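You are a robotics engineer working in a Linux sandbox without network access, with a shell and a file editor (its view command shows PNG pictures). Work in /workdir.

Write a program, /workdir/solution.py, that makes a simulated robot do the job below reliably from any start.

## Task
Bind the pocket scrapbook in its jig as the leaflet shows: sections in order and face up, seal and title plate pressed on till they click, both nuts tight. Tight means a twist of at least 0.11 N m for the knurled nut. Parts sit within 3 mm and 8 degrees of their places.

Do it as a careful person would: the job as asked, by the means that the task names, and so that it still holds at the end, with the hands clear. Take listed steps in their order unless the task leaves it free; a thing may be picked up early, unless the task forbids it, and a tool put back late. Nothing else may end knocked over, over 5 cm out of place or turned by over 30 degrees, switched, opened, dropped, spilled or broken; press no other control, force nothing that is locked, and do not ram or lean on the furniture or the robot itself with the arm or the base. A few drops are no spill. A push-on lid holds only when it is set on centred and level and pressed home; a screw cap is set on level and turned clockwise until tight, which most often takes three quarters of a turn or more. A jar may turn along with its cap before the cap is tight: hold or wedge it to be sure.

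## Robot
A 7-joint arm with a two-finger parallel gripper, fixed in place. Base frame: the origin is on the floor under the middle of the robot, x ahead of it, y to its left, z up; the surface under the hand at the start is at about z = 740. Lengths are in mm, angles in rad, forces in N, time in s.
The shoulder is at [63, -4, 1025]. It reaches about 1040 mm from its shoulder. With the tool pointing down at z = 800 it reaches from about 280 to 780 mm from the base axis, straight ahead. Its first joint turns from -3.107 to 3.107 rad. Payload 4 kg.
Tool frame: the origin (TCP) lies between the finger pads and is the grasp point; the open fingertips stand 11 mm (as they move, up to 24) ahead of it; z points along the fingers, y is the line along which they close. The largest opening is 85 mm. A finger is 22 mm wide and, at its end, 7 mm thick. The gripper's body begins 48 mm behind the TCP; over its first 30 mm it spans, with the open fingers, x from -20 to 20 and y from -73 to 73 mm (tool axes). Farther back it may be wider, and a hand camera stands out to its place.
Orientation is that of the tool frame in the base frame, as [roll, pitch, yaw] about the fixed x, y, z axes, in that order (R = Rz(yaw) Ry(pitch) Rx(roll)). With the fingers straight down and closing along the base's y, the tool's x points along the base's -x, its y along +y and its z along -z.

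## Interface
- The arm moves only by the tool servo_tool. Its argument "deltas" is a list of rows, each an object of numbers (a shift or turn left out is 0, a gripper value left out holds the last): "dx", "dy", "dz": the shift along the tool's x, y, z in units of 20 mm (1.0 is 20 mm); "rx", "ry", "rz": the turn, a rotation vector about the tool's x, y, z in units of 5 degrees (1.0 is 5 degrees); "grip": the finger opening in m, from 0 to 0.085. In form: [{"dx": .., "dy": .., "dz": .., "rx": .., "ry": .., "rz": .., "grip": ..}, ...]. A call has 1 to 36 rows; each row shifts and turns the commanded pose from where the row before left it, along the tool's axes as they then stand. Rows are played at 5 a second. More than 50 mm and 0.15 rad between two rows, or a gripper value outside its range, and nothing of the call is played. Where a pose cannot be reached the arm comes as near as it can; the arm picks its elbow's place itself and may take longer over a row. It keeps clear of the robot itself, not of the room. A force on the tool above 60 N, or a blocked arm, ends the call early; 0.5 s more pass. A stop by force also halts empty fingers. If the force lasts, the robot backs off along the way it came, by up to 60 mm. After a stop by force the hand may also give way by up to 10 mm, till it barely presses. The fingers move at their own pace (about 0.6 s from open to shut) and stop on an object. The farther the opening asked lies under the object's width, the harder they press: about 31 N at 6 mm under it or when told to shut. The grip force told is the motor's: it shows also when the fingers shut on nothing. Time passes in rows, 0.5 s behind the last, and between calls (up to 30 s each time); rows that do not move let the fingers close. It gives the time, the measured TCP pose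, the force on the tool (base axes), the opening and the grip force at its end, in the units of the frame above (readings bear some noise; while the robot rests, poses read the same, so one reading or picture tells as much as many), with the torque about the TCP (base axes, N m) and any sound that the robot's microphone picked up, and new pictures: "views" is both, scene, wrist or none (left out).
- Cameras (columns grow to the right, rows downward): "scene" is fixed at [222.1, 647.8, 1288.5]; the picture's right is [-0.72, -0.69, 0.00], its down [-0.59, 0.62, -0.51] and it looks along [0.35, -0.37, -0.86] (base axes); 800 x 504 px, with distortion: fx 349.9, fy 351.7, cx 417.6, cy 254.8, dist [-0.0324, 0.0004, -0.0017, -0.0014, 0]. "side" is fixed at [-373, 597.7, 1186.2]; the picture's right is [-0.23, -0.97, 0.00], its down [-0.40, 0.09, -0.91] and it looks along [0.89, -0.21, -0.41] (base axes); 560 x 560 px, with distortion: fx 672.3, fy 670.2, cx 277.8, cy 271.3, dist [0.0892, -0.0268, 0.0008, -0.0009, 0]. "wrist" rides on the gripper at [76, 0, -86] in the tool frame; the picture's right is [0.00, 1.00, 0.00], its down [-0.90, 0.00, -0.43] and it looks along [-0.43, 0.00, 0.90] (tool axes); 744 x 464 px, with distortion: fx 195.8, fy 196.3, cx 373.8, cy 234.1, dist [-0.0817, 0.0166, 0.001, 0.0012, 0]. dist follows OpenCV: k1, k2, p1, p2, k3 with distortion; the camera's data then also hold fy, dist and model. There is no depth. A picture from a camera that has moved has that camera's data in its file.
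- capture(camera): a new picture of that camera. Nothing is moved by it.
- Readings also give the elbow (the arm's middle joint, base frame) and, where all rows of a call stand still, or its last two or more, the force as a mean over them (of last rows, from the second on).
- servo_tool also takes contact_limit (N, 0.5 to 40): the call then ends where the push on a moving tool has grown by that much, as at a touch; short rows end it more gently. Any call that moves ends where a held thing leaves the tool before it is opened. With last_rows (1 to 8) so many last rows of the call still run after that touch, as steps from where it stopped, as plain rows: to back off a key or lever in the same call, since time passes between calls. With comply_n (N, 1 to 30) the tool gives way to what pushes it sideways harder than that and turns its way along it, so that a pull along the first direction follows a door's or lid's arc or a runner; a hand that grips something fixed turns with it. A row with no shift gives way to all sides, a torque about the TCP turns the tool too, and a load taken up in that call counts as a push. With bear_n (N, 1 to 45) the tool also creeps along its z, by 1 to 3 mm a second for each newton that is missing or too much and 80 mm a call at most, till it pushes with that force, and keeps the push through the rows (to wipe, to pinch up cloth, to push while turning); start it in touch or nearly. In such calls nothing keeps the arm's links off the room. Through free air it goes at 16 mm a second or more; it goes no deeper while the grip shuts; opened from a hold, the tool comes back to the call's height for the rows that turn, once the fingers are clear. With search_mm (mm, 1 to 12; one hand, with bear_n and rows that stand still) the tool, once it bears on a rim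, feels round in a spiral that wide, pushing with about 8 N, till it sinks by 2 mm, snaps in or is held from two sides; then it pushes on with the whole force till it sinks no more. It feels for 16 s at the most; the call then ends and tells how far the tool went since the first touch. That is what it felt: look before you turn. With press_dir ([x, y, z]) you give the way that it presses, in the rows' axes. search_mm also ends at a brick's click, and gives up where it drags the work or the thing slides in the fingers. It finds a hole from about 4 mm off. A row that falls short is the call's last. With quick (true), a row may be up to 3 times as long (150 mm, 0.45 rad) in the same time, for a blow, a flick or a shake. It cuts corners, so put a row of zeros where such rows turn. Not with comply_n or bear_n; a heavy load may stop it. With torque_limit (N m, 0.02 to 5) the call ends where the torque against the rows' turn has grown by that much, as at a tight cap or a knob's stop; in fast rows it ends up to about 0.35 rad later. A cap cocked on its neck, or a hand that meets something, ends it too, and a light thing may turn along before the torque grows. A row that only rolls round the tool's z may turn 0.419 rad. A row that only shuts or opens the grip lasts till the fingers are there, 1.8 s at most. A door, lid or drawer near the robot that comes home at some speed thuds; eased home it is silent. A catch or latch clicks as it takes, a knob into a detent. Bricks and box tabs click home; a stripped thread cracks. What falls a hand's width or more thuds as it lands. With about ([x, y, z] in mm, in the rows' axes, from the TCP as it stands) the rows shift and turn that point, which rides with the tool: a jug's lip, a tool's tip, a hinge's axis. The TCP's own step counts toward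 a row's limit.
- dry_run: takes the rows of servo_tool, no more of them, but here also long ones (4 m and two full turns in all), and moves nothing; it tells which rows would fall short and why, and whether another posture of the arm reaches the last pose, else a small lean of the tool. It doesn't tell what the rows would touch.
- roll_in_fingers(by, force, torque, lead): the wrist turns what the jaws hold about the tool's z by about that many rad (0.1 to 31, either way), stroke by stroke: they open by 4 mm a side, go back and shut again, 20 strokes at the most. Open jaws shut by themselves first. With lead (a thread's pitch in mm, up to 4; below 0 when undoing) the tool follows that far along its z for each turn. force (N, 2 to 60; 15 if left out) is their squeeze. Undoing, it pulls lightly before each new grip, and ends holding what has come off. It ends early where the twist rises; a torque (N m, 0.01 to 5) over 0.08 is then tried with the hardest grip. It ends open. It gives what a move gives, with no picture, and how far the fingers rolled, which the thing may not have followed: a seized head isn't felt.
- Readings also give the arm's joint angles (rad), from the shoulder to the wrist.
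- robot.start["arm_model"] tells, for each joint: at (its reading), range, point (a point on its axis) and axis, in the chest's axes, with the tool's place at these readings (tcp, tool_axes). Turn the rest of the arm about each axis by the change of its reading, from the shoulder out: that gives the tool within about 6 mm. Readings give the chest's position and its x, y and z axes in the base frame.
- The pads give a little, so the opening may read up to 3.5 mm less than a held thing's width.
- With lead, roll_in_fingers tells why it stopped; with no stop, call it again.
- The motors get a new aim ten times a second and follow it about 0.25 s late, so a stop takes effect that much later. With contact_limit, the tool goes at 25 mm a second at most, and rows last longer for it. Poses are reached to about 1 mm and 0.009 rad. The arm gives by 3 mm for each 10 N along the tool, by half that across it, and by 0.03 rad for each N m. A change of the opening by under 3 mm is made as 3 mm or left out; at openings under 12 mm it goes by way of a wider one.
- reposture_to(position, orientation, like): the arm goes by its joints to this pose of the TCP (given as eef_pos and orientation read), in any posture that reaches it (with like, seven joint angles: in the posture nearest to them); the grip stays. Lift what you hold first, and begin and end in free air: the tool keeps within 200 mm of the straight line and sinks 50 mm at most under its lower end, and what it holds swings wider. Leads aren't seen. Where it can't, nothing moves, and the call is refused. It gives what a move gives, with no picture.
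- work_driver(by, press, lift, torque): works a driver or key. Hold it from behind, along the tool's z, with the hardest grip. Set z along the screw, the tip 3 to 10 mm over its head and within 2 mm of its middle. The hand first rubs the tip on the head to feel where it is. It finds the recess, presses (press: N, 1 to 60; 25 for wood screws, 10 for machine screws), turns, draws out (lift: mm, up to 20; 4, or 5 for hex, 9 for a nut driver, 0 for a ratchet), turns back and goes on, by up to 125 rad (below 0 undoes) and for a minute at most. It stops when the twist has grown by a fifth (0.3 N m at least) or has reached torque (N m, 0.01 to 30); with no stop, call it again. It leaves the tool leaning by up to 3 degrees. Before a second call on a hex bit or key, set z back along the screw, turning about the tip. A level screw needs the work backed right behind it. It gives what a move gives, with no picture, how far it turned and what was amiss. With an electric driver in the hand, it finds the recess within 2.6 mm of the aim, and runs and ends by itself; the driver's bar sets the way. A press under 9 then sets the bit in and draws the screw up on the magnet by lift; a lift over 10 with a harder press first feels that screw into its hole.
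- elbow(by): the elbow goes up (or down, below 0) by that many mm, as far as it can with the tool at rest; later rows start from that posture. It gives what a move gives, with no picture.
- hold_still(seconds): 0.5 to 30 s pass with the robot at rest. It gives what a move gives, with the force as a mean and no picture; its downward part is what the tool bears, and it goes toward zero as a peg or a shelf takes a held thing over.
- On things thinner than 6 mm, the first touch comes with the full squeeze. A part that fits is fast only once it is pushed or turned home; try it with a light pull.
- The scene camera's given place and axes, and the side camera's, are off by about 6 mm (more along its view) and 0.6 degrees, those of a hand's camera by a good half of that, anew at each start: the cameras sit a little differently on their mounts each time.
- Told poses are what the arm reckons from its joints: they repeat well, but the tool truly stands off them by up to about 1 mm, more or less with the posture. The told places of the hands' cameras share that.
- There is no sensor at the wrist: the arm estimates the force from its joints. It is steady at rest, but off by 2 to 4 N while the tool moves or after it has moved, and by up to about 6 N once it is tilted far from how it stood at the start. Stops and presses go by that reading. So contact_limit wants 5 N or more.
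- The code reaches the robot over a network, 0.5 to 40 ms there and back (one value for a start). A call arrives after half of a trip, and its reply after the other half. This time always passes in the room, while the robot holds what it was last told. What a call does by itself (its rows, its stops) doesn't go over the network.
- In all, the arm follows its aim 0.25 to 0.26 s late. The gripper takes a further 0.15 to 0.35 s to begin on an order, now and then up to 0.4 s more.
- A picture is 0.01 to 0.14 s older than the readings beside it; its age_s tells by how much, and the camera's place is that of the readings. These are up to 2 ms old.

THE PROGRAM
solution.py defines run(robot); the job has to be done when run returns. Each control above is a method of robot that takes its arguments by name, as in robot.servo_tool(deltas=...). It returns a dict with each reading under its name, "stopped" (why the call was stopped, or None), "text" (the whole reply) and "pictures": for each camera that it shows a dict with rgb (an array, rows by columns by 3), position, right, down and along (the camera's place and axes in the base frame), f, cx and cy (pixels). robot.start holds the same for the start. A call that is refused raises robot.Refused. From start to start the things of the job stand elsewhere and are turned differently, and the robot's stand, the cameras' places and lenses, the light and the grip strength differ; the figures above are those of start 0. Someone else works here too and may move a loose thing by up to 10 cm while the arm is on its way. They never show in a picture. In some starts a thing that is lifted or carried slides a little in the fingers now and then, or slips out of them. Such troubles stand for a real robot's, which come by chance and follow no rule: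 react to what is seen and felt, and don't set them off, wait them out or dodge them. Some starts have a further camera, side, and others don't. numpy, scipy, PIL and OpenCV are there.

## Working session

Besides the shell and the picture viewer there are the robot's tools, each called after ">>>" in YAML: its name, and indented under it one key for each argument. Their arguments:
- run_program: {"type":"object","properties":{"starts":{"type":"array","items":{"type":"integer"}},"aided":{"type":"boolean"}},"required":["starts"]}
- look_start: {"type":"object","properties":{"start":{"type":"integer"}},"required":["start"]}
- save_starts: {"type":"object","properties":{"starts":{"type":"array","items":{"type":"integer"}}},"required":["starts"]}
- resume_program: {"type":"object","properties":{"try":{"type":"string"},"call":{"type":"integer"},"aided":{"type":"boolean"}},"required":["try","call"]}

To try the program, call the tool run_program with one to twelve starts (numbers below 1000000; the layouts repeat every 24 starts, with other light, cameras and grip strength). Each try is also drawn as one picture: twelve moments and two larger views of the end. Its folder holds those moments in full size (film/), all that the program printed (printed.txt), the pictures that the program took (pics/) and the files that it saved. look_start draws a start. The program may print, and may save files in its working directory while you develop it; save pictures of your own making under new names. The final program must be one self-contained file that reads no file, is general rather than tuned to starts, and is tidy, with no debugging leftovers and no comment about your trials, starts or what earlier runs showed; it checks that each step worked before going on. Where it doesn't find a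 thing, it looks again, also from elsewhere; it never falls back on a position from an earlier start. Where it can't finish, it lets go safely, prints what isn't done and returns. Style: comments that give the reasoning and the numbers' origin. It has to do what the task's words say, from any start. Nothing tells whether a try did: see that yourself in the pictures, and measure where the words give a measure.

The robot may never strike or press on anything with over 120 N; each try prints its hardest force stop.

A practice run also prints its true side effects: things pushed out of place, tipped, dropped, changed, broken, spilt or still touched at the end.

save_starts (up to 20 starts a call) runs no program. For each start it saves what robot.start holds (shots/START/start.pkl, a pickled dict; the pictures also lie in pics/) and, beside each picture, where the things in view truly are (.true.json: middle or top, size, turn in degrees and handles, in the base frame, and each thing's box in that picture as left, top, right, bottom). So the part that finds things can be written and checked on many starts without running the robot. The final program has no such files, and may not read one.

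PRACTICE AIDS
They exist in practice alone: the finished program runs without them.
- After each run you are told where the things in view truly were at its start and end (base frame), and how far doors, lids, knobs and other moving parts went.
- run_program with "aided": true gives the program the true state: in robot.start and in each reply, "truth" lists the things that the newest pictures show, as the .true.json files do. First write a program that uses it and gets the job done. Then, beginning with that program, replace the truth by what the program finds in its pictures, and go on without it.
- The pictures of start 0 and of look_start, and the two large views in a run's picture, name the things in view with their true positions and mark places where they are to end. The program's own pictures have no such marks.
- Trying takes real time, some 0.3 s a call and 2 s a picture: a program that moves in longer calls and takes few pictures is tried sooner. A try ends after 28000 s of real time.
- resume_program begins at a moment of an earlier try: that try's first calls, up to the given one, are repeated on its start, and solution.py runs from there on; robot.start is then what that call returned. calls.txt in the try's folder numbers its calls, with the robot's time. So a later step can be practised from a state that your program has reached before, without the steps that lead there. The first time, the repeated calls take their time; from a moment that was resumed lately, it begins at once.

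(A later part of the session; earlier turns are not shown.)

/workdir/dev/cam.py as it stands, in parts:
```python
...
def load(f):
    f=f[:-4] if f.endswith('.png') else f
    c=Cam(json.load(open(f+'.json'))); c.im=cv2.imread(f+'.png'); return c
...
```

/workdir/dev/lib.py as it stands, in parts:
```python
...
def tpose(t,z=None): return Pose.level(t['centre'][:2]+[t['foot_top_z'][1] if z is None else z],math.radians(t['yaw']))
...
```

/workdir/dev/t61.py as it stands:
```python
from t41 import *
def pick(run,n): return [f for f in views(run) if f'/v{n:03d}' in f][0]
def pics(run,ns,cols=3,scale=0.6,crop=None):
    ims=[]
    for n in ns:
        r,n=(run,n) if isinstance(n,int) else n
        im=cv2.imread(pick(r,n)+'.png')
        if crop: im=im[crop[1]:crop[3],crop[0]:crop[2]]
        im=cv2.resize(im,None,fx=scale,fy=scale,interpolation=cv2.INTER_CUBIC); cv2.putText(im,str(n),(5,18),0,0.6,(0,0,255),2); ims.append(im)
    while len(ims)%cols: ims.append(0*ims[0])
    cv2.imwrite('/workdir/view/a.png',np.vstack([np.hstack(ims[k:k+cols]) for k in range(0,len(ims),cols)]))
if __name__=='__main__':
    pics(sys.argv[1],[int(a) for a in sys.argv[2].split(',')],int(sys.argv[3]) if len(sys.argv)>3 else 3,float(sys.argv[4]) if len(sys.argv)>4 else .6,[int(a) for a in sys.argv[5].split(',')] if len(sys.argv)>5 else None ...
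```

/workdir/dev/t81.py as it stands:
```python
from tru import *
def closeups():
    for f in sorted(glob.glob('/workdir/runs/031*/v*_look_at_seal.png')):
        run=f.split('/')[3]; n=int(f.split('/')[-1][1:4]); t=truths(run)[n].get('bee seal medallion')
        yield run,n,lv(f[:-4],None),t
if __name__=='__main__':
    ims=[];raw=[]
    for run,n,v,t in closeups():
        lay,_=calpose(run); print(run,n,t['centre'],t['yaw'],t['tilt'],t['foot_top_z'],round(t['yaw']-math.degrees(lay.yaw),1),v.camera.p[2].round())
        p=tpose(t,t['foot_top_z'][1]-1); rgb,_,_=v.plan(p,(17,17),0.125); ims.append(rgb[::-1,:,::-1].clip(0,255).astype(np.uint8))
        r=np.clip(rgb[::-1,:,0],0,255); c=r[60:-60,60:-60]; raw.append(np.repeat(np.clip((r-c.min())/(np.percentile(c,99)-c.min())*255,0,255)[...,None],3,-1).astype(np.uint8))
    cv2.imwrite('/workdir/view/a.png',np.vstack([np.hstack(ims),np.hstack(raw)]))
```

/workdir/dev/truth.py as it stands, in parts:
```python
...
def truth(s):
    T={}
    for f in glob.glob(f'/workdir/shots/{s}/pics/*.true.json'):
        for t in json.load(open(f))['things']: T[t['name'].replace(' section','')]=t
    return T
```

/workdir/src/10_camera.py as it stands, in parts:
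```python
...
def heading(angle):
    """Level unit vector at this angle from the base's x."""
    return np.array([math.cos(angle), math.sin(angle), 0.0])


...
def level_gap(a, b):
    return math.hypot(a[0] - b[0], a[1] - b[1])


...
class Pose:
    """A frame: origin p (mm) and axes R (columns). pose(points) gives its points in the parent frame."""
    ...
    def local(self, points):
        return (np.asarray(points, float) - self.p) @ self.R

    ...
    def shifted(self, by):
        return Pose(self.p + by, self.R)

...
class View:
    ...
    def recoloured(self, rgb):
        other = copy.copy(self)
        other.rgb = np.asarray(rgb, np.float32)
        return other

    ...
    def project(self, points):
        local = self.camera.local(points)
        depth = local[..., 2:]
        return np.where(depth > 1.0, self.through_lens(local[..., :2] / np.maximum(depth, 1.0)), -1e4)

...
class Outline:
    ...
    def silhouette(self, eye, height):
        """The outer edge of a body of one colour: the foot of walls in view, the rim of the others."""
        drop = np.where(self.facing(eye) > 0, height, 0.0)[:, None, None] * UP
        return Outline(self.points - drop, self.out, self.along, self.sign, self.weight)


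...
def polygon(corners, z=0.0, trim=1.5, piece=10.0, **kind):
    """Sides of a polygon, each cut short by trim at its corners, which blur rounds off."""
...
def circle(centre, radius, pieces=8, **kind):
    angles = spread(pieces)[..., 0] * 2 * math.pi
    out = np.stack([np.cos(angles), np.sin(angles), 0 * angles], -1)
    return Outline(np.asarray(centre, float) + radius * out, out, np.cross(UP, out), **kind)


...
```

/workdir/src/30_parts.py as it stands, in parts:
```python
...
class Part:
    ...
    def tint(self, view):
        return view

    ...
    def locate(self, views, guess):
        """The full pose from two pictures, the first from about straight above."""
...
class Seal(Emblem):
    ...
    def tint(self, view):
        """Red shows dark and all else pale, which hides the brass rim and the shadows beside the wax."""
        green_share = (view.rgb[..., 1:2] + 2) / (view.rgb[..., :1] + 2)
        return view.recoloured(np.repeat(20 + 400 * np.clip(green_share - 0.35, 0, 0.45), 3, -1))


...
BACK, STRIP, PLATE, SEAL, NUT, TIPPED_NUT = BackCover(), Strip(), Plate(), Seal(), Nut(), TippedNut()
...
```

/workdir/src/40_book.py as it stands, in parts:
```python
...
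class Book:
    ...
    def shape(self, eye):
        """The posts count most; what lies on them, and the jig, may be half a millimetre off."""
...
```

```bash
cd /workdir; for s in 146 147 151 153 158 165 145; do echo "--- $s"; grep -n -A200 "== screw_on_nut" runs/032_start$s/log.txt | grep -E "offer|feel|bear|roll|TOUCH|SETBACK|==" | cut -c1-210 | head -14; done
```

```text
--- 146
301:[839 c607 v178] == screw_on_nut cpu 99
306-[848 c614 v181]  grasp nut (-148.1,150.6,750.5 y-0.2 t0.0) side 0 lean [0. 0.] roll -71 cover 9.0 open 30 at [0. 0.] doubt 5.6
307-[852 c617 v181]   feel reach_down True above goal 6.2 side [ 0.09 -0.21] F [-1.9, -1.0, 3.4]
314-[873 c630 v184]  grasp nut (-199.0,162.4,750.5 y-0.2 t0.0) side 0 lean [0. 0.] roll -75 cover 9.0 open 30 at [0. 0.] doubt 6.8
315-[876 c632 v184]   feel reach_down True above goal 6.2 side [ 0.48 -0.45] F [0.1, -3.3, 3.0]
324-[897 c648 v189]   offer (0, 0, 0) (-19.8,36.6,849.5 y60.6 t0.1) goal (-19.6,36.6,836.7 y60.3 t0.1)
325-[899 c649 v189]   feel set_nut True above goal 11.0 side [-0.22  0.4 ] F [-0.5, -1.8, 1.0]
326-[916 c650 v189]   bear 8 (-16.8,36.6,841.4 y60.5 t0.5) [-7.2, -5.7, 8.1] False ['time_s: 915.9', 'eef_pos: [407.7, 506.8, 841.4]', 'orientation: [-3.14, 0.008, 1.059]']
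329-[926 c659 v190]   offer (0, 0, 0) (-19.1,37.6,850.5 y60.0 t0.4) goal (-19.4,36.7,834.4 y60.3 t0.1)
330-[927 c660 v190]   feel set_nut True above goal 15.8 side [-0.19 -0.24] F [1.1, -2.9, 2.7]
331-[944 c661 v190] STOP stopped in row 4: it sank and bears again, or is held from two sides; the commanded pose is now the measured o (-20.2,33.4,841.3 y60.9 t0.5) [-2.5, -2.6, 3.2] 14.8
332-[944 c661 v190]   bear 8 (-20.2,33.4,841.3 y60.9 t0.5) [-2.5, -2.6, 3.2] False ['time_s: 943.6', 'eef_pos: [404.3, 503.6, 841.3]', 'orientation: [-3.138, 0.007, 1.066]']
335-[948 c665 v191]   offer (1.1, 0, 0) (-18.3,36.8,849.6 y60.4 t0.4) goal (-18.3,36.7,834.4 y60.3 t0.1)
336-[949 c666 v191]   feel set_nut True above goal 15.3 side [0.31 0.25] F [-1.0, -1.8, 2.8]
--- 147
262:[648 c497 v155] == screw_on_nut cpu 55
268-[659 c506 v159]  grasp nut (-16.1,-99.3,750.5 y135.0 t0.0) side 300 lean [0. 0.] roll -3 cover 9.0 open 30 at [0. 0.] doubt 2.5
269-[662 c508 v159]   feel reach_down True above goal 5.0 side [0.08 0.4 ] F [0.2, 1.3, -1.4]
276-[677 c518 v162]   offer (0, 0, 0) (-19.6,36.0,849.7 y75.9 t0.1) goal (-19.4,35.8,836.7 y75.9 t0.1)
277-[678 c519 v162]   feel set_nut True above goal 9.8 side [ 0.85 -0.13] F [0.1, 0.1, -2.0]
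278-[696 c520 v162]   bear 8 (-17.2,36.5,840.9 y76.0 t0.6) [0.6, 10.7, 7.3] False ['time_s: 695.7', 'eef_pos: [424.1, -505.7, 840.9]', 'orientation: [-3.131, 0.003, -1.03]']
279-[746 c524 v162]   roll (-18.7,34.1,841.1 y43.1 t0.8) [-0.08, -0.02, -0.09] ['fingers rolled: 10.001', 'strokes: 5']
280-[799 c531 v162]   roll (-19.5,34.4,840.8 y10.1 t0.1) [-0.28, 0.21, -0.1] ['fingers rolled: 10.001', 'strokes: 5']
281-[845 c533 v162]   roll (-19.2,33.9,840.6 y-23.0 t0.2) [-0.24, 0.03, -0.08] ['fingers rolled: 10.001', 'strokes: 5']
283-[889 c535 v162]   roll (-18.1,33.7,842.0 y-88.0 t0.1) [-0.18, 0.1, -0.14] ['fingers rolled: 6.981', 'strokes: 4', 'stopped: it turns too hard, or the strokes slip, at about 0.16 N m']
284-[889 c535 v162] SETBACK the nut isn't tight
286-[894 c538 v162]   feel touch True above goal 5.4 side [-0.5   0.27] F [0.9, 3.3, -1.6]
287-[894 c538 v162]  TOUCH 1.4
288-[895 c539 v162]   bear 8 (-19.2,35.3,846.9 y-88.0 t0.2) [-0.6, 5.9, 8.0] False
--- 151
251:[606 c481 v157] == screw_on_nut cpu 58
256-[618 c488 v160]  grasp nut (-248.9,220.3,750.5 y-5.9 t0.0) side 300 lean [ 0. -3.] roll -148 cover 9.4 open 30 at [-0.  0.] doubt 3.3
257-[621 c490 v160]   feel reach_down True above goal 4.9 side [ 0.15 -0.26] F [0.5, -2.6, 0.7]
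261-[630 c496 v161]   feel put_down True above goal 4.3 side [0.22 0.44] F [1.3, -0.3, 0.5]
265-[640 c504 v163]  grasp nut (-310.3,43.6,753.5 y33.8 t0.0) side 45 lean [0. 0.] roll -7 cover 9.0 open 30 at [0. 0.] doubt 3.3
266-[644 c506 v163]   feel reach_down True above goal 5.6 side [-0.14  0.32] F [-0.7, -0.3, -1.4]
273-[656 c515 v166]   offer (0, 0, 0) (-18.7,35.6,848.8 y59.8 t0.1) goal (-18.8,35.5,836.7 y60.0 t0.2)
274-[658 c516 v166]   feel set_nut True above goal 4.9 side [-0.03  0.03] F [0.1, 1.3, 1.2]
275-[676 c517 v166]   bear 8 (-17.4,35.5,840.1 y55.9 t1.2) [-8.5, 0.9, 5.4] False ['time_s: 675.6', 'eef_pos: [339.9, 558.6, 840.1]', 'orientation: [-3.12, 0.0, 1.08]']
276-[728 c524 v166]   roll (-19.3,34.3,840.7 y22.9 t0.5) [0.0, 0.09, -0.11] ['fingers rolled: 10.001', 'strokes: 5']
277-[777 c528 v166]   roll (-19.4,34.2,841.1 y-10.5 t0.2) [-0.26, 0.22, -0.04] ['fingers rolled: 10.001', 'strokes: 5']
278-[823 c530 v166]   roll (-19.8,34.4,839.7 y-43.2 t0.6) [0.05, 0.1, -0.18] ['fingers rolled: 10.001', 'strokes: 5']
280-[877 c533 v166]   roll (-19.8,33.2,841.1 y59.8 t0.7) [0.09, 0.24, -0.16] ['fingers rolled: 8.622', 'strokes: 5', 'stopped: the twist at the wrist rose to the torque asked for']
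281-[882 c536 v166]   feel touch True above goal 4.8 side [-0.16  0.18] F [0.4, 0.9, -0.5]
--- 153
272:[697 c536 v170] == screw_on_nut cpu 68
278-[707 c545 v173]  grasp nut (193.2,139.9,753.5 y-0.3 t0.0) side 60 lean [ 0. 15.] roll -3 cover 9.3 open 30 at [1. 2.] doubt 1.0
282-[719 c554 v174]   feel put_down True above goal 7.5 side [0.46 1.12] F [-2.3, -2.0, 1.7]
286-[727 c562 v176]  grasp nut (182.5,25.4,755.2 y-7.3 t0.0) side 60 lean [0. 0.] roll -7 cover 9.0 open 30 at [0. 0.] doubt 1.0
287-[731 c564 v176]   feel reach_down True above goal 5.3 side [0.06 0.13] F [0.7, -4.2, 2.3]
294-[744 c573 v179]   offer (0, 0, 0) (-18.6,36.3,849.0 y75.2 t0.1) goal (-18.7,36.3,836.6 y75.3 t0.1)
295-[746 c574 v179]   feel set_nut True above goal 6.4 side [ 0.43 -0.24] F [2.2, -1.1, 1.4]
296-[763 c575 v179]   bear 8 (-17.4,35.8,841.1 y76.3 t1.1) [-3.3, 1.7, 7.6] False ['time_s: 763.3', 'eef_pos: [207.3, 605.9, 841.1]', 'orientation: [-3.131, -0.016, 1.337]']
297-[814 c580 v179]   roll (-18.2,35.5,840.5 y42.9 t0.8) [0.21, 0.1, -0.21] ['fingers rolled: 10.001', 'strokes: 5']
298-[866 c587 v179]   roll (-19.0,35.4,840.7 y10.0 t0.5) [0.15, 0.27, -0.11] ['fingers rolled: 10.001', 'strokes: 5']
299-[913 c589 v179]   roll (-18.0,35.4,841.5 y-23.2 t0.4) [0.05, 0.06, -0.08] ['fingers rolled: 10.001', 'strokes: 5']
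301-[964 c591 v179]   roll (-18.5,35.8,840.3 y49.5 t0.7) [-0.1, 0.17, -0.06] ['fingers rolled: 7.837', 'strokes: 5', 'stopped: the twist at the wrist rose to the torque asked for']
302-[969 c594 v179]   feel touch True above goal 6.1 side [ 0.4  -0.65] F [1.4, -0.9, 3.4]
303-[969 c594 v179]  TOUCH 2.1
--- 158
266:[676 c520 v177] == screw_on_nut cpu 75
271-[685 c528 v180]  grasp nut (179.1,119.4,757.0 y135.2 t0.0) side 285 lean [ 0. 10.] roll -7 cover 9.5 open 30 at [ 0. -2.] doubt 3.6
275-[701 c540 v181]   feel put_down True above goal 11.3 side [-0.46 -0.45] F [0.3, 1.1, 2.0]
281-[717 c554 v184]  grasp nut (211.3,26.8,753.5 y135.2 t0.0) side 285 lean [0. 0.] roll -1 cover 9.0 open 30 at [0. 0.] doubt 3.6
282-[720 c556 v184]   feel reach_down True above goal 5.6 side [-0.21  0.01] F [0.1, 0.9, 2.4]
289-[739 c570 v187]   offer (0, 0, 0) (-18.6,35.6,850.2 y75.9 t0.1) goal (-19.0,35.4,836.8 y75.6 t0.1)
290-[741 c571 v187]   feel set_nut True above goal 4.8 side [-0.04 -0.1 ] F [-0.3, 0.9, 1.7]
291-[758 c572 v187]   bear 8 (-19.1,37.2,840.4 y75.6 t0.4) [-5.4, 2.2, 10.9] False ['time_s: 758.4', 'eef_pos: [425.2, -505.2, 840.4]', 'orientation: [3.138, -0.005, -1.039]']
292-[811 c579 v187]   roll (-20.3,34.4,841.4 y42.3 t0.1) [-0.2, 0.09, -0.13] ['fingers rolled: 10.001', 'strokes: 5']
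293-[857 c581 v187]   roll (-19.4,34.6,841.8 y8.7 t0.6) [-0.33, 0.06, -0.08] ['fingers rolled: 10.001', 'strokes: 5']
294-[904 c583 v187]   roll (-19.5,35.0,839.9 y-24.1 t0.7) [-0.07, 0.24, -0.24] ['fingers rolled: 10.001', 'strokes: 5']
296-[958 c587 v187]   roll (-19.3,34.6,842.0 y72.8 t0.5) [-0.24, 0.17, -0.04] ['fingers rolled: 8.465', 'strokes: 5', 'stopped: the twist at the wrist rose to the torque asked for']
297-[963 c590 v187]   feel touch True above goal 5.1 side [-0.45 -0.65] F [1.4, 1.1, 2.3]
298-[963 c590 v187]  TOUCH 1.1
--- 165
353:[943 c711 v212] == screw_on_nut cpu 87
358-[956 c724 v217]  grasp nut (158.2,134.2,753.5 y0.4 t0.0) side 45 lean [ 0. 15.] roll -4 cover 9.3 open 30 at [2. 2.] doubt 1.6
362-[969 c733 v218]   feel put_down True above goal 8.0 side [ 0.91 -0.4 ] F [0.4, 2.0, 3.0]
366-[976 c741 v220]  grasp nut (143.5,3.8,755.0 y3.6 t0.0) side 45 lean [0. 0.] roll 5 cover 9.0 open 30 at [0. 0.] doubt 1.6
367-[980 c743 v220]   feel reach_down True above goal 4.4 side [0.21 0.04] F [0.0, -0.6, 3.1]
374-[992 c752 v223]   offer (0, 0, 0) (-18.9,35.6,849.9 y60.3 t0.2) goal (-19.1,35.7,836.9 y60.1 t0.2)
375-[994 c753 v223]   feel set_nut True above goal 4.8 side [ 0.12 -0.3 ] F [-0.3, 2.4, 1.3]
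376-[1012 c754 v223]   bear 8 (-17.7,35.3,839.2 y56.4 t0.9) [-1.3, 6.9, 7.4] False ['time_s: 1011.5', 'eef_pos: [407.0, 505.4, 839.2]', 'orientation: [-3.136, -0.014, 0.977]']
377-[1064 c761 v223]   roll (-18.0,34.9,841.0 y23.2 t0.7) [0.12, 0.14, 0.0] ['fingers rolled: 10.001', 'strokes: 5']
378-[1113 c765 v223]   roll (-18.6,35.2,841.1 y-9.5 t0.4) [0.02, 0.15, 0.05] ['fingers rolled: 10.001', 'strokes: 5']
379-[1162 c769 v223]   roll (-18.5,34.8,840.9 y-43.1 t0.5) [-0.04, 0.18, 0.01] ['fingers rolled: 10.001', 'strokes: 5']
381-[1214 c771 v223]   roll (-18.7,35.0,840.9 y13.5 t0.8) [-0.07, 0.15, 0.0] ['fingers rolled: 7.837', 'strokes: 5', 'stopped: the twist at the wrist rose to the torque asked for']
382-[1218 c774 v223]   feel touch True above goal 5.2 side [-0.23  0.1 ] F [-0.9, 0.7, 2.5]
383-[1218 c774 v223]  TOUCH 1.2
--- 145
268:[736 c549 v171] == screw_on_nut cpu 94
273-[745 c556 v174]  grasp nut (-114.4,149.1,750.5 y0.3 t0.0) side 0 lean [0. 0.] roll -68 cover 9.0 open 30 at [0. 0.] doubt 4.6
274-[750 c559 v174]   feel reach_down True above goal 4.4 side [0.25 0.46] F [1.0, -0.7, 1.6]
281-[765 c570 v177]   offer (0, 0, 0) (-18.9,35.7,849.7 y60.4 t0.1) goal (-18.7,35.5,836.7 y60.3 t0.1)
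282-[767 c571 v177]   feel set_nut True above goal 4.8 side [-0.02  0.61] F [0.0, 1.1, 1.3]
283-[784 c572 v177]   bear 8 (-18.4,36.3,839.4 y60.6 t1.1) [0.3, 10.6, 6.4] False ['time_s: 784.5', 'eef_pos: [407.4, 506.1, 839.4]', 'orientation: [-3.138, -0.019, 1.053]']
284-[835 c577 v177]   roll (-20.2,34.9,841.5 y27.2 t0.6) [0.0, 0.14, 0.1] ['fingers rolled: 10.001', 'strokes: 5']
285-[883 c580 v177]   roll (-19.7,35.4,840.6 y-5.8 t0.4) [-0.08, 0.06, 0.13] ['fingers rolled: 10.001', 'strokes: 5']
286-[931 c583 v177]   roll (-19.4,35.7,840.3 y-38.8 t0.2) [0.06, 0.01, 0.05] ['fingers rolled: 10.001', 'strokes: 5']
288-[984 c587 v177]   roll (-19.6,35.4,841.4 y26.9 t0.1) [0.02, -0.03, 0.11] ['fingers rolled: 7.959', 'strokes: 5', 'stopped: the twist at the wrist rose to the torque asked for']
289-[988 c590 v177]   feel touch True above goal 4.3 side [ 0.24 -0.9 ] F [-0.3, -0.5, 2.4]
290-[988 c590 v177]  TOUCH 0.3
291:[989 c591 v177] == screw_on_nut cpu 95
300-[1016 c613 v184]  grasp nut (340.3,138.9,750.5 y0.3 t0.0) side 45 lean [-0. 45.] roll 4 cover 8.1 open 30 at [6. 5.] doubt 2.0
```

```bash
cd /workdir/dev; cat t83.py | head -40; cat t84.py; cat lib.py; cat tru.py | head -30; cat build.sh
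```

```text
from tru import *
import t81
END={145:(434,446,812,10),146:None,151:None,153:None,158:None,162:(480,432,811,-50),165:(434,446,812,2),147:None}
REL={145:10,146:3.5,151:-3,153:1,158:-2,162:-4,165:2,147:None}   # seal's end yaw less the front cover's
def all_closeups():
    """run, n, view, the seal's pose (true yaw; place from truth or from the seat)"""
    for run,n,v,t in t81.closeups(): yield run,n,v,tpose(t,t['foot_top_z'][1])
    for s,rel in REL.items():
        if rel is None: continue
        run=f'032_start{s}'; f=sorted(glob.glob(f'/workdir/runs/{run}/v*_look_at_seal.png'))[-1]; v=lv(f[:-4],None)
        yaw=bearing(v.tool.R[:,0])-math.pi/2
        yield run,int(f.split('/')[-1][1:4]),v,Pose.level(at_height(v.tool(CAMERA_ON_HAND),815),yaw+math.radians(rel))
if __name__=='__main__':
    ims=[]
    for run,n,v,p in all_closeups():
        rgb,_,_=v.plan(p,(17,17),0.18); im=rgb[::-1,:,::-1].clip(0,255); im=(255*(im/255)**.7).astype(np.uint8).copy(); cv2.putText(im,run[-3:],(2,14),0,.5,(0,255,255),1); ims.append(im)
    cv2.imwrite('/workdir/view/a.png',np.vstack([np.hstack(ims[:7]),np.hstack(ims[7:14])]))
from t83 import *
C=[c for c in all_closeups()]
N=36; ang=np.arange(N*4)*2*np.pi/(N*4); rs=np.arange(9.5,15,0.05)
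def radii(v,p):
    t=SEAL.tint(v); pts=p(rs[None,:,None]*np.stack([np.cos(ang),np.sin(ang),0*ang],-1)[:,None,:])
    c=t.sample(t.project(pts))[0][...,0]; c=cv2.GaussianBlur(c,(0,0),sigmaX=4,sigmaY=0.8)
    g=np.gradient(c,axis=1); return rs[g.argmax(1)]
R=[]
for run,n,v,p in C:
    r=radii(v,p)
    q=p
    for _ in range(3):
        A=np.c_[np.ones(len(ang)),np.cos(ang),np.sin(ang)]; k=np.linalg.lstsq(A,radii(v,q),rcond=None)[0]; q=q@Pose((k[1],k[2],0))
    R.append(radii(v,q)); print(run,n,p.local(q.p)[:2],round(k[0],2))
R=np.array(R); med=np.median(R-R.mean(1,keepdims=True),0)+R.mean()
print(np.round(med[::4],1).tolist()); print('scatter',np.median(np.abs(R-R.mean(1,keepdims=True)+R.mean()-med),1))
np.save('/tmp/med.npy',med)
for r in R:
    d=np.array([np.minimum(np.abs(np.roll(med-med.mean(),s)-(r-r.mean())),.5).mean() for s in range(len(ang))]); s=d.argmin(); far=np.abs((np.arange(len(ang))-s+72)%144-72)>8
    print(((s+72)%144-72)*2.5,round(d.min(),2),round(d[far].min(),2),end=' | ')
import glob,json,sys,os,time
sys.path.insert(0,'/workdir/dev')
from mont import mont
for _f in sorted(glob.glob('/workdir/src/*.py')): exec(compile(open(_f).read(),_f,'exec'),globals())
np.set_printoptions(precision=2,suppress=True,linewidth=170)
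def lv(f,mount=np.zeros(6)):
    d=json.load(open(f+'.json')); d['rgb']=cv2.imread(f+'.png')[...,::-1]
    tool=Pose(d['eef'],Rotation.from_euler('xyz',d['ori']).as_matrix()) if 'eef' in d else None
    v=View(d,np.array(d['mount']) if mount is None else mount,tool,d.get('opening',0)); v.d=d; return v
def sv(s,k,mount=np.zeros(6)): return lv(f'/workdir/sv/{s}/v{k:02d}',mount)
def tr(s): return {k.replace(' section',''):v for k,v in json.load(open(f'/workdir/sv/{s}/truth.json')).items()}
def tpose(t,z=None): return Pose.level(t['centre'][:2]+[t['foot_top_z'][1] if z is None else z],math.radians(t['yaw']))
def draw(view,shape,pose,S=3,pad=15,size=None,edges=True):
    o=shape(pose.local(view.camera.p)); uv=view.project(pose(o.points)); f=uv.reshape(-1,2)
    H,W=view.rgb.shape[:2]
    lo=np.clip(f.min(0)-pad,0,[W-20,H-20]).astype(int); hi=np.clip(f.max(0)+pad,lo+20,[W,H]).astype(int)
    if size: S=min(size[0]/(hi-lo)[0],size[1]/(hi-lo)[1])
    im=cv2.resize(view.rgb[lo[1]:hi[1],lo[0]:hi[0],::-1].clip(0,255).astype(np.uint8),None,fx=S,fy=S,interpolation=cv2.INTER_CUBIC)
    if not edges: return im
    e=Edges(view,o,pose,1.5); err=np.full(len(uv),9.); err[e.found]=e.errors(pose)
    for p,er,vis in zip(uv,err,e.visible):
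        for q in p[1::3]: cv2.circle(im,tuple((((q-lo+.5)*S-.5)*16).round().astype(int)),14,(255,128,0) if not vis else (0,255,0) if abs(er)<.7 else (0,0,255),-1,cv2.LINE_AA,4)
    return im
from t61 import *
def truths(run):
    out={}
    for l in open(f'/workdir/runs/{run}/truth.jsonl'):
        d=json.loads(l); T=d['truth']; out[d['view']]={t['name']:t for t in (T.values() if isinstance(T,dict) else T)}
    return out
if __name__=='__main__':
    run,name,a,b=sys.argv[1],sys.argv[2],int(sys.argv[3]),int(sys.argv[4]); lay,_=calpose(run); last=None
    for v,T in truths(run).items():
        for k,t in T.items():
            if a<=v<=b and name in k:
                p=lay.local(t['centre']); s=f"{p[0]:.0f},{p[1]:.0f},{t['centre'][2]} yaw {t['yaw']-math.degrees(lay.yaw):.0f} tilt {t['tilt']} z {t['foot_top_z']}"
                if s!=last: print(v,s)
                last=s
#!/bin/bash
# build.sh [extra files]: concatenates src/*.py (+extras) into solution.py
cd /workdir; cat src/*.py "$@" > solution.py; python -m py_compile solution.py && wc -l solution.py
```

```bash
cd /workdir; python - <<'E'
import json,glob,numpy as np
for s in range(24):
    T={}
    for f in glob.glob(f'shots/{s}/pics/*.true.json')+glob.glob(f'shots/{s}/*.true.json'):
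        d=json.load(open(f)); 
        for t in (d.values() if isinstance(d,dict) else d):
            if isinstance(t,dict) and 'name' in t: T[t['name']]=t
            elif isinstance(t,list):
                for u in t:
                    if isinstance(u,dict) and 'name' in u: T[u['name']]=u
    se=[t for n,t in T.items() if 'seal' in n]; pl=[t for n,t in T.items() if 'plate' in n]
    if se and pl:
        a,b=se[0],pl[0]; y=np.radians(b['yaw']); d=np.array(a['centre'])-b['centre']
        print(s,round(a['yaw']-b['yaw'],1),np.round([d[0]*np.cos(y)+d[1]*np.sin(y),-d[0]*np.sin(y)+d[1]*np.cos(y)],1))
E
```

```text
0 0.0 [-63.3  -0.5]
1 0.0 [-64.   -0.1]
2 0.0 [-64.5  -0.5]
3 0.0 [-64.   0.]
4 0.0 [-63.8   0. ]
5 0.0 [-64.   -0.2]
6 0.0 [-65.   -0.3]
7 0.0 [-63.9  -1. ]
8 0.0 [-64.8  -1. ]
9 0.0 [-64.6   0.2]
10 0.0 [-63.6  -0.3]
11 0.0 [-64.    0.5]
12 0.0 [-64.1   0. ]
13 0.0 [-64.4   0.2]
14 0.0 [-63.8   0.6]
15 0.0 [-63.7  -0.2]
16 0.0 [-64.    0.5]
17 0.0 [-64.   -0.6]
18 0.0 [-63.8   0.2]
19 0.0 [-63.8   0.5]
20 0.0 [-64.6  -0.2]
21 0.0 [-64.   -0.9]
22 0.0 [-63.8  -0.4]
23 0.0 [-63.8  -0.2]
```

```bash
cd /workdir; for s in 165 145; do echo "--- $s"; awk '/== press_on seal/{f=1} /== thread brass/{f=0} f' runs/032_start$s/log.txt | grep -v bookfit | cut -c1-170 | head -42; done; for s in 146 147 151 153 158 162; do awk '/== press_on seal/{f=1} /== thread brass/{f=0} f' runs/032_start$s/log.txt | grep -E "locate|hold|feel press" | cut -c1-150; done
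```

```text
--- 165
[597 c474 v148] == press_on seal cpu 60
[603 c481 v151]   note seal [('(-10.7,-121.1,758.0 y0.9 t0.0)', 0.65)]
[605 c483 v152]   locate q 0.59 (-10.8,-119.3,758.0 y-6.4 t0.0) from (-10.7,-121.1,758.0 y0.9 t0.0)
[606 c484 v152]  grasp seal (-10.8,-119.3,758.0 y-6.4 t0.0) side 0 lean [0. 0.] roll -52 cover 6.5 open 38 at [0. 0.] doubt 7.0
[609 c487 v152]   reach_down True (-10.8,-119.3,758.0 y-6.4 t0.0) over goal -0.2
[610 c488 v152]   grip 18 27.5 [-1.0, 1.0, 1.5]
[610 c489 v153] SETBACK the seal sits askew in the fingers
[610 c489 v153]  recover NoneType (-11.2,-119.1,775.2 y-6.6 t0.0) 27.5
[616 c492 v153]   feel put_down True above goal 5.0 side [ 0.03 -0.82] F [-0.1, 0.2, 0.9]
[618 c494 v153]  SET ASIDE at (-111.3,-98.5,750.0 y4.1 t0.0)
[625 c501 v156]   note seal [('(-110.6,-98.2,750.0 y4.1 t0.0)', 0.66)]
[626 c503 v157]   locate q 0.68 (-110.6,-98.2,750.0 y-13.1 t0.0) from (-110.6,-98.2,750.0 y4.1 t0.0)
[628 c504 v157]  grasp seal (-110.6,-98.2,750.0 y-13.1 t0.0) side 0 lean [0. 0.] roll -69 cover 6.5 open 38 at [0. 0.] doubt 6.8
[631 c506 v157]   feel reach_down True above goal 13.3 side [0.24 0.58] F [0.7, 0.3, 0.1]
[631 c506 v157]   reach_down False (-110.6,-98.2,750.0 y-13.1 t0.0) over goal 6.3
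[640 c510 v158]   note seal [('(-112.9,-99.6,750.0 y-13.1 t0.0)', 0.66)]
[641 c512 v159]   locate q 0.5 (-113.0,-99.7,750.0 y-8.5 t0.0) from (-112.9,-99.6,750.0 y-13.1 t0.0)
[644 c515 v160]   note seal [('(-112.9,-99.6,750.0 y-8.5 t0.0)', 0.66)]
[646 c517 v161]   locate q 0.53 (-112.9,-99.6,750.0 y-5.8 t0.0) from (-112.9,-99.6,750.0 y-8.5 t0.0)
[647 c518 v161]  grasp seal (-112.9,-99.6,750.0 y-5.8 t0.0) side 180 lean [0. 0.] roll 118 cover 6.5 open 38 at [0. 0.] doubt 11.8
[650 c520 v161]   feel reach_down True above goal 11.6 side [ 0.24 -0.29] F [-1.2, -0.6, 3.9]
[650 c520 v161]   reach_down False (-112.9,-99.6,750.0 y-5.8 t0.0) over goal 4.6
[659 c524 v162]   note seal [('(-113.3,-99.9,750.0 y-5.8 t0.0)', 0.66)]
[660 c526 v163]   locate q 0.45 (-112.1,-100.3,758.0 y-17.6 t0.0) from (-113.3,-99.9,750.0 y-5.8 t0.0)
[668 c529 v164]   note seal [('(-112.3,-98.5,758.0 y-17.6 t0.0)', 0.71)]
[669 c531 v165]   locate q 0.42 (-113.1,-98.8,758.0 y-18.9 t0.0) from (-112.3,-98.5,758.0 y-17.6 t0.0)
[672 c534 v166]   note seal [('(-112.7,-98.8,758.0 y-18.9 t0.0)', 0.71)]
[674 c536 v167]   locate q 0.4 (-113.2,-98.7,758.0 y-19.6 t0.0) from (-112.7,-98.8,758.0 y-18.9 t0.0)
[679 c539 v168]   note seal [('(-113.8,-96.9,747.1 y-19.6 t0.0)', 0.88)]
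[684 c541 v169]   note seal [('(-113.4,-99.6,747.1 y-19.6 t0.0)', 0.88)]
[686 c543 v170]   locate q 0.55 (-112.7,-99.9,747.0 y-11.8 t0.0) from (-113.4,-99.6,747.1 y-19.6 t0.0)
[694 c546 v170]  grasp seal (-112.7,-99.9,747.0 y-11.8 t0.0) side 0 lean [0. 0.] roll -68 cover 3.5 open 38 at [0. 0.] doubt 22.4
[697 c548 v170]   feel reach_down True above goal 12.6 side [0.48 0.51] F [-0.4, -0.1, 2.6]
[697 c548 v170]   reach_down False (-112.7,-99.9,747.0 y-11.8 t0.0) over goal 5.6
[704 c552 v171]   note seal [('(-111.5,-97.2,747.0 y-11.8 t0.0)', 0.88)]
[706 c554 v172]   locate q 0.74 (-111.7,-97.1,758.0 y8.7 t0.0) from (-111.5,-97.2,747.0 y-11.8 t0.0)
[706 c554 v172]  DRAG seal (-111.7,-97.1,758.0 y8.7 t0.0)
[712 c556 v172]   feel drag True above goal 4.8 side [ 0.4  -0.57] F [-0.8, 1.6, 2.8]
[714 c557 v172]   wiped [24.74  3.59  0.  ] (-86.5,-93.5,774.5 y56.5 t0.1) [-2.8, 0.1, 7.4]
[719 c561 v173]   note seal [('(-94.6,-94.7,767.0 y8.7 t0.0)', 0.79)]
[725 c563 v174]   note seal [('(-95.5,-95.6,766.9 y8.7 t0.0)', 0.86)]
[726 c565 v175]   locate q 0.59 (-96.2,-95.9,750.0 y13.9 t0.0) from (-95.5,-95.6,766.9 y8.7 t0.0)
--- 145
[647 c478 v151] == press_on seal cpu 89
[653 c485 v154]   note seal [('(-18.0,-153.9,758.0 y-9.6 t0.0)', 0.67)]
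[654 c487 v155]   locate q 0.6 (-18.6,-153.7,750.0 y-18.0 t0.0) from (-18.0,-153.9,758.0 y-9.6 t0.0)
[656 c488 v155]  grasp seal (-18.6,-153.7,750.0 y-18.0 t0.0) side 0 lean [0. 0.] roll -61 cover 3.5 open 38 at [0. 0.] doubt 6.6
[659 c491 v155]   reach_down True (-18.6,-153.7,750.0 y-18.0 t0.0) over goal 0.2
[661 c492 v155]   grip 18 27.6 [-0.2, 0.0, -0.1]
[661 c493 v156]   hold [-0.07  0.   -0.3 ] [ 0.21  0.29 -0.02] seen [-0.49  0.33 -0.15] sup 0.43 0.43 op 27.6
[668 c497 v158]   hold [-0.07  0.   -0.3 ] [ 0.21  0.29 -0.02] seen [-0.49  0.33 -0.15] sup 0.42 0.5 op 27.6
[672 c500 v158]   offer (0, 0, 0) (9.9,-24.1,841.5 y-0.5 t0.7) goal (9.7,-24.2,835.7 y-0.3 t0.4)
[674 c501 v158]   feel press_on False above goal 2.6 side [ 0.68 -0.07] F [1.5, 0.7, 5.2]
[676 c504 v159]   hold [-0.07  0.   -0.3 ] [ 0.21  0.29 -0.02] seen [-0.49  0.33 -0.15] sup 0.48 0.46 op 27.6
[680 c507 v159]   offer (0, 0, 0) (9.7,-24.3,841.8 y-0.5 t0.2) goal (9.7,-24.2,835.7 y-0.3 t0.4)
[682 c508 v159]   feel press_on True above goal 3.0 side [0.78 0.23] F [-0.3, -0.6, 3.0]
[695 c515 v160]   feel touch True above goal 4.1 side [0.26 1.  ] F [-0.4, 0.9, 2.7]
[695 c515 v160]  TOUCH 0.1
[696 c516 v160]   bear 12 (11.1,-22.4,837.9 y89.6 t0.3) [-0.4, -0.2, 11.0] False
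[697 c517 v160] HEARD ['heard: snap'] [-3.8, -3.9, 25.1]
[697 c517 v160]   bear 24 (11.2,-22.0,837.7 y89.6 t0.5) [-3.8, -3.9, 25.1] True
[773 c553 v163]   locate q 0.53 (-28.6,-162.7,758.0 y-16.9 t0.0) from (-30.1,-161.7,758.1 y-12.6 t0.0)
[778 c559 v164]   hold [ 0.31  0.   -0.5 ] [ 0.02  0.   -0.08] seen [ 1.   -0.66 -0.24] sup 0.59 0.57 op 28.1
[785 c563 v166]   hold [ 0.31  0.   -0.5 ] [ 0.02  0.   -0.08] seen [ 1.   -0.66 -0.24] sup 0.5 0.51 op 28.1
[790 c567 v166]   feel press_on True above goal 7.2 side [1.01 0.19] F [-0.3, -3.8, 3.0]
[577 c441 v140]   locate q 0.59 (-63.0,-154.4,758.0 y-18.5 t0.0) from (-62.1,-153.4,758.0 y-20.3 t0.0)
[584 c448 v141]   hold [ 0.16 -0.   -0.1 ] [ 0.15 -0.17  0.07] seen [-1.26 -0.05 -0.03] sup 0.64 0.51 op 27.9
[590 c452 v143]   hold [ 0.16 -0.   -0.1 ] [ 0.15 -0.17  0.07] seen [-1.26 -0.05 -0.03] sup 0.68 0.68 op 27.9
[594 c454 v143]   feel press_on True above goal 7.0 side [0.8  0.01] F [0.7, 1.8, -0.7]
[531 c418 v140]   locate q 0.6 (-20.8,-173.6,758.0 y4.3 t0.0) from (-21.5,-174.7,758.0 y3.8 t0.0)
[537 c424 v141]   hold [ 0.41  0.   -0.4 ] [ 0.21  0.   -0.01] seen [ 1.02 -0.21 -0.35] sup 0.71 0.71 op 28.1
[542 c428 v143]   hold [ 0.41  0.   -0.4 ] [ 0.21  0.   -0.01] seen [ 1.02 -0.21 -0.35] sup 0.53 0.56 op 27.3
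[545 c430 v143]   feel press_on True above goal 9.5 side [0.47 0.4 ] F [0.3, 1.3, 0.4]
[572 c438 v144]   locate q 0.54 (0.1,-124.0,758.0 y-16.8 t0.0) from (-1.8,-123.3,758.1 y-16.6 t0.0)
[578 c444 v145]   hold [ 0.73  0.   -0.3 ] [-0.09 -0.   -0.14] seen [-0.29 -0.61  0.06] sup 0.73 0.79 op 28.1
[584 c448 v147]   hold [ 0.73  0.   -0.3 ] [-0.09 -0.   -0.14] seen [-0.29 -0.61  0.06] sup 0.45 0.6 op 28.1
[588 c451 v147]   feel press_on True above goal 7.2 side [0.79 0.59] F [0.9, -1.3, 3.5]
[582 c452 v156]   locate q 0.64 (-18.4,-168.5,758.0 y-10.9 t0.0) from (-17.8,-168.1,758.0 y-8.5 t0.0)
[588 c458 v157]   hold [0.26 0.   0.1 ] [ 0.09 -0.11 -0.32] seen [0.89 0.48 0.01] sup 0.65 0.57 op 28.1
[594 c462 v159]   hold [0.26 0.   0.1 ] [ 0.09 -0.11 -0.32] seen [0.89 0.48 0.01] sup 0.55 0.55 op 28.1
[602 c468 v159]   feel press_on True above goal 7.0 side [ 0.44 -0.32] F [-0.6, -1.5, 2.3]
[549 c427 v144]   locate q 0.48 (-66.6,-125.4,758.0 y-7.7 t0.0) from (-65.2,-123.8,758.1 y0.5 t0.0)
[553 c432 v146]   locate q 0.49 (-67.1,-125.3,758.0 y-2.3 t0.0) from (-66.1,-124.9,758.0 y-7.7 t0.0)
[558 c437 v148]   locate q 0.56 (-66.7,-123.9,758.0 y6.9 t0.0) from (-66.4,-123.6,758.0 y-2.3 t0.0)
[564 c443 v149]   hold MOVED [ 0.17 -0.   -0.6 ] [ 0.02  0.17 -0.09] seen [-1.53  0.55 -0.9 ] sup 0.59 0.47 op 27.6
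[572 c447 v151]   hold [ 0.17 -0.   -0.6 ] [ 0.02  0.17 -0.09] seen [-1.53  0.55 -0.9 ] sup 0.59 0.62 op 27.6
[576 c450 v151]   feel press_on True above goal 6.7 side [0.28 0.68] F [-1.5, -0.4, 2.3]
```

```bash
cd /workdir/dev; cat > t85.py <<'E'
from t61 import *
def sealviews(runs):
    for run in runs:
        for l in open(f'/workdir/runs/{run}/data.jsonl'):
            d=json.loads(l)
            if d['part']=='seal' and d['kind'] in('measure','held'):
                yield run,d
if __name__=='__main__':
    rows=[]
    for s in (145,162,165,153):
        ims=[];tis=[]
        L=list(sealviews([f'032_start{s}']))
        L=[x for x in L if x[1]['kind']=='measure'][:2]+[x for x in L if x[1]['kind']=='held'][:2]
        for run,d in L:
            v=lv(f'/workdir/runs/{run}/'+d['view'],None); p=Pose(d['p'],d['R'])
            for w in (v,SEAL.tint(v)):
                c=v.project(p.p); r=np.linalg.norm(v.project(p.p+20*v.camera.R[:,0])-c)
                M=np.array([[75/r,0,75-c[0]*75/r],[0,75/r,75-c[1]*75/r]])
                im=cv2.warpAffine(w.rgb[...,::-1].clip(0,255).astype(np.uint8),M,(150,150),flags=cv2.INTER_CUBIC)
                if w is not v:
                    o=SEAL.shape(p.local(v.camera.p))
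                    for q in v.project(p(o.points))[:,2]: cv2.circle(im,tuple((M@np.r_[q,1]).round().astype(int)),1,(0,255,0),-1)
                ims.append(im)
        while len(ims)<8: ims.append(ims[0]*0)
        rows.append(np.hstack(ims))
    cv2.imwrite('/workdir/view/a.png',np.vstack(rows))
E
python t85.py
```

```text
(no output)
```

View /workdir/view/a.png

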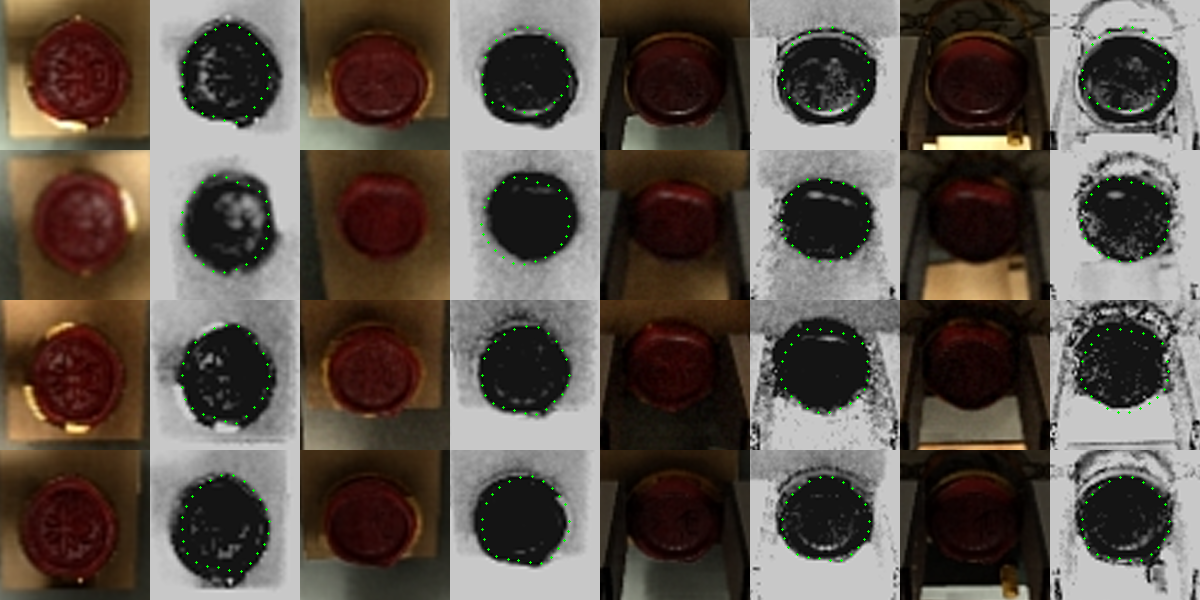

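```bash
cd /workdir/dev; cat > t86.py <<'E'
from t85 import *
import os
runs=[os.path.basename(r) for r in sorted(glob.glob('/workdir/runs/0*_start*')) if os.path.exists(r+'/data.jsonl') and int(os.path.basename(r)[:3])>=20]
S=[];H=[]
for run in runs:
    try: L=list(sealviews([run]))
    except Exception as e: continue
    M=[d for _,d in L if d['kind']=='measure'][:2]; h=[d for _,d in L if d['kind']=='held'][:2]
    if len(M)==2 and abs(M[0]['p'][2]-758)<9:
        s=int(run.split('start')[1])%24
        t=[t for n,t in tr(s).items() if 'seal' in n][0] if os.path.exists(f'/workdir/sv/{s}/truth.json') else None
        try: vs=[lv(f'/workdir/runs/{run}/'+d['view'],None) for d in M]
        except Exception as e: continue
        if t and level_gap(t['centre'],M[0]['p'])<6: S.append((run,vs,tpose(t,758),[lv(f'/workdir/runs/{run}/'+d['view'],None) for d in h]))
print(len(S))
def mk(kb,lo,hi,c=2):
    def tint(view):
        r,g,b=np.moveaxis(view.rgb,-1,0); sh=((1+kb)*g-kb*b+c)/(r+c)
        return view.recoloured(np.repeat(20+180*np.clip((sh[...,None]-lo)/(hi-lo),0,1),3,-1))
    return tint
def ev(tag):
    E=[];Q=[];Z=[]
    for run,vs,t,h in S:
        f=SEAL.locate(vs,t.shifted(np.array([1.,-1,0]))); E.append(f.pose.p[:2]-t.p[:2]); Q.append(f.quality); Z.append(f.pose.p[2])
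    E=np.array(E); print(tag,'q',np.percentile(Q,[0,10,50]),'err mean',E.mean(0),'rms',np.sqrt(((E-E.mean(0))**2).sum(1).mean()).round(2),'max',np.linalg.norm(E-E.mean(0),axis=1).max().round(1),'zbad',sum(z!=758 for z in Z),flush=True)
if __name__=='__main__':
    ev('old')
    for a in ((0,.3,.55),(1,.35,.8),(1,.3,.6),(1,.25,.5),(2,.3,.7),(.5,.3,.6)):
        SEAL.tint=mk(*a); ev(a)
E
python t86.py
```

```text
20
old q [0.48 0.53 0.6 ] err mean [ 0.27 -0.1 ] rms 1.25 max 1.9 zbad 2
(0, 0.3, 0.55) q [0.55 0.59 0.67] err mean [ 0.1  -0.31] rms 1.21 max 2.3 zbad 1
(1, 0.35, 0.8) q [0.62 0.63 0.7 ] err mean [ 0.16 -0.11] rms 1.1 max 2.0 zbad 0
(1, 0.3, 0.6) q [0.57 0.59 0.68] err mean [0.01 0.11] rms 1.12 max 1.9 zbad 0
(1, 0.25, 0.5) q [0.36 0.43 0.55] err mean [0.24 0.15] rms 1.32 max 2.5 zbad 0
(2, 0.3, 0.7) q [0.48 0.5  0.6 ] err mean [0.07 0.24] rms 1.47 max 4.0 zbad 1
(0.5, 0.3, 0.6) q [0.63 0.64 0.71] err mean [ 0.1  -0.05] rms 0.97 max 1.8 zbad 0
```

```bash
cd /workdir/dev; cat > t87.py <<'E'
from t86 import *
med=np.load('/tmp/med.npy')[::4]
old=SEAL.wax
def setwax(r): SEAL.wax=polygon([x*heading(k*2*math.pi/len(r)) for k,x in enumerate(r)],trim=0,sign=1)
for a in ((.5,.3,.6),(.5,.33,.7),(.7,.33,.7),(.4,.35,.65)):
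    SEAL.tint=mk(*a); SEAL.wax=old; ev((a,'old'))
    for m in (11.9,12.2,12.5):
        setwax(med*m/med.mean()); ev((a,m))
    setwax([12.2]*16); ev((a,'circle'))
E
python t87.py
```

```text
20
((0.5, 0.3, 0.6), 'old') q [0.63 0.64 0.71] err mean [ 0.1  -0.05] rms 0.97 max 1.8 zbad 0
((0.5, 0.3, 0.6), 11.9) q [0.59 0.63 0.71] err mean [ 0.05 -0.09] rms 0.92 max 1.7 zbad 0
((0.5, 0.3, 0.6), 12.2) q [0.53 0.61 0.69] err mean [-0.    0.02] rms 0.76 max 1.6 zbad 0
((0.5, 0.3, 0.6), 12.5) q [0.42 0.49 0.62] err mean [-0.04  0.14] rms 0.71 max 1.2 zbad 0
((0.5, 0.3, 0.6), 'circle') q [0.52 0.6  0.68] err mean [-0.08 -0.05] rms 1.08 max 1.9 zbad 0
((0.5, 0.33, 0.7), 'old') q [0.55 0.63 0.68] err mean [ 0.12 -0.08] rms 1.13 max 2.1 zbad 0
((0.5, 0.33, 0.7), 11.9) q [0.59 0.63 0.7 ] err mean [ 0.09 -0.24] rms 1.12 max 2.1 zbad 0
((0.5, 0.33, 0.7), 12.2) q [0.56 0.6  0.69] err mean [-0.03 -0.14] rms 0.95 max 1.7 zbad 0
((0.5, 0.33, 0.7), 12.5) q [0.5  0.59 0.67] err mean [-0.06 -0.06] rms 0.82 max 1.8 zbad 0
((0.5, 0.33, 0.7), 'circle') q [0.55 0.58 0.68] err mean [-0.11 -0.13] rms 1.08 max 1.8 zbad 0
((0.7, 0.33, 0.7), 'old') q [0.61 0.65 0.71] err mean [ 0.15 -0.1 ] rms 1.06 max 2.0 zbad 0
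((0.7, 0.33, 0.7), 11.9) q [0.58 0.64 0.71] err mean [ 0.1  -0.16] rms 1.02 max 1.8 zbad 0
((0.7, 0.33, 0.7), 12.2) q [0.56 0.61 0.7 ] err mean [ 0.02 -0.04] rms 0.8 max 1.6 zbad 0
((0.7, 0.33, 0.7), 12.5) q [0.45 0.56 0.64] err mean [-0.04 -0.  ] rms 0.75 max 1.5 zbad 0
((0.7, 0.33, 0.7), 'circle') q [0.54 0.6  0.68] err mean [-0.07 -0.08] rms 1.04 max 1.8 zbad 0
((0.4, 0.35, 0.65), 'old') q [0.59 0.62 0.69] err mean [ 0.14 -0.09] rms 1.11 max 2.2 zbad 0
((0.4, 0.35, 0.65), 11.9) q [0.55 0.62 0.69] err mean [ 0.09 -0.25] rms 1.1 max 2.0 zbad 0
((0.4, 0.35, 0.65), 12.2) q [0.57 0.61 0.69] err mean [ 0.01 -0.16] rms 0.91 max 1.6 zbad 0
((0.4, 0.35, 0.65), 12.5) q [0.5  0.6  0.68] err mean [-0.04 -0.08] rms 0.85 max 1.8 zbad 0
((0.4, 0.35, 0.65), 'circle') q [0.55 0.58 0.67] err mean [-0.08 -0.12] rms 1.07 max 1.8 zbad 0
```

```bash
cd /workdir/dev; cat > t87.py <<'E'
from t86 import *
med=np.load('/tmp/med.npy')[::4]
SEAL.tint=mk(.5,.3,.6)
for m in (12.1,12.5):
  for z,drop in ((0,3),(0,2),(-1,2),(-2,1),(-1.5,0),(-1,3)):
    r=med*m/med.mean(); w=polygon([x*heading(k*2*math.pi/len(r)) for k,x in enumerate(r)],z=z,trim=0,sign=1)
    SEAL.shape=lambda eye,w=w,drop=drop:w.silhouette(eye,drop); ev((m,z,drop))
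E
python t87.py
```

```text
20
(12.1, 0, 3) q [0.58 0.61 0.7 ] err mean [ 0.03 -0.03] rms 0.83 max 1.7 zbad 0
(12.1, 0, 2) q [0.57 0.62 0.72] err mean [ 0.04 -0.03] rms 0.84 max 1.7 zbad 0
(12.1, -1, 2) q [0.6  0.64 0.71] err mean [ 0.   -0.05] rms 0.85 max 1.6 zbad 0
(12.1, -2, 1) q [0.6  0.64 0.71] err mean [-0.08 -0.05] rms 0.89 max 1.5 zbad 0
(12.1, -1.5, 0) q [0.6  0.63 0.7 ] err mean [ 0.02 -0.05] rms 0.88 max 1.6 zbad 0
(12.1, -1, 3) q [0.58 0.61 0.7 ] err mean [-0.01 -0.05] rms 0.84 max 1.6 zbad 0
(12.5, 0, 3) q [0.45 0.52 0.63] err mean [-0.12  0.14] rms 0.82 max 2.1 zbad 1
(12.5, 0, 2) q [0.47 0.53 0.64] err mean [-0.11  0.14] rms 0.81 max 2.0 zbad 1
(12.5, -1, 2) q [0.47 0.53 0.64] err mean [-0.07  0.1 ] rms 0.67 max 1.1 zbad 0
(12.5, -2, 1) q [0.49 0.57 0.65] err mean [-0.1   0.07] rms 0.68 max 1.1 zbad 0
(12.5, -1.5, 0) q [0.49 0.58 0.66] err mean [-0.06  0.08] rms 0.68 max 1.1 zbad 0
(12.5, -1, 3) q [0.45 0.51 0.63] err mean [-0.07  0.1 ] rms 0.67 max 1.1 zbad 0
```

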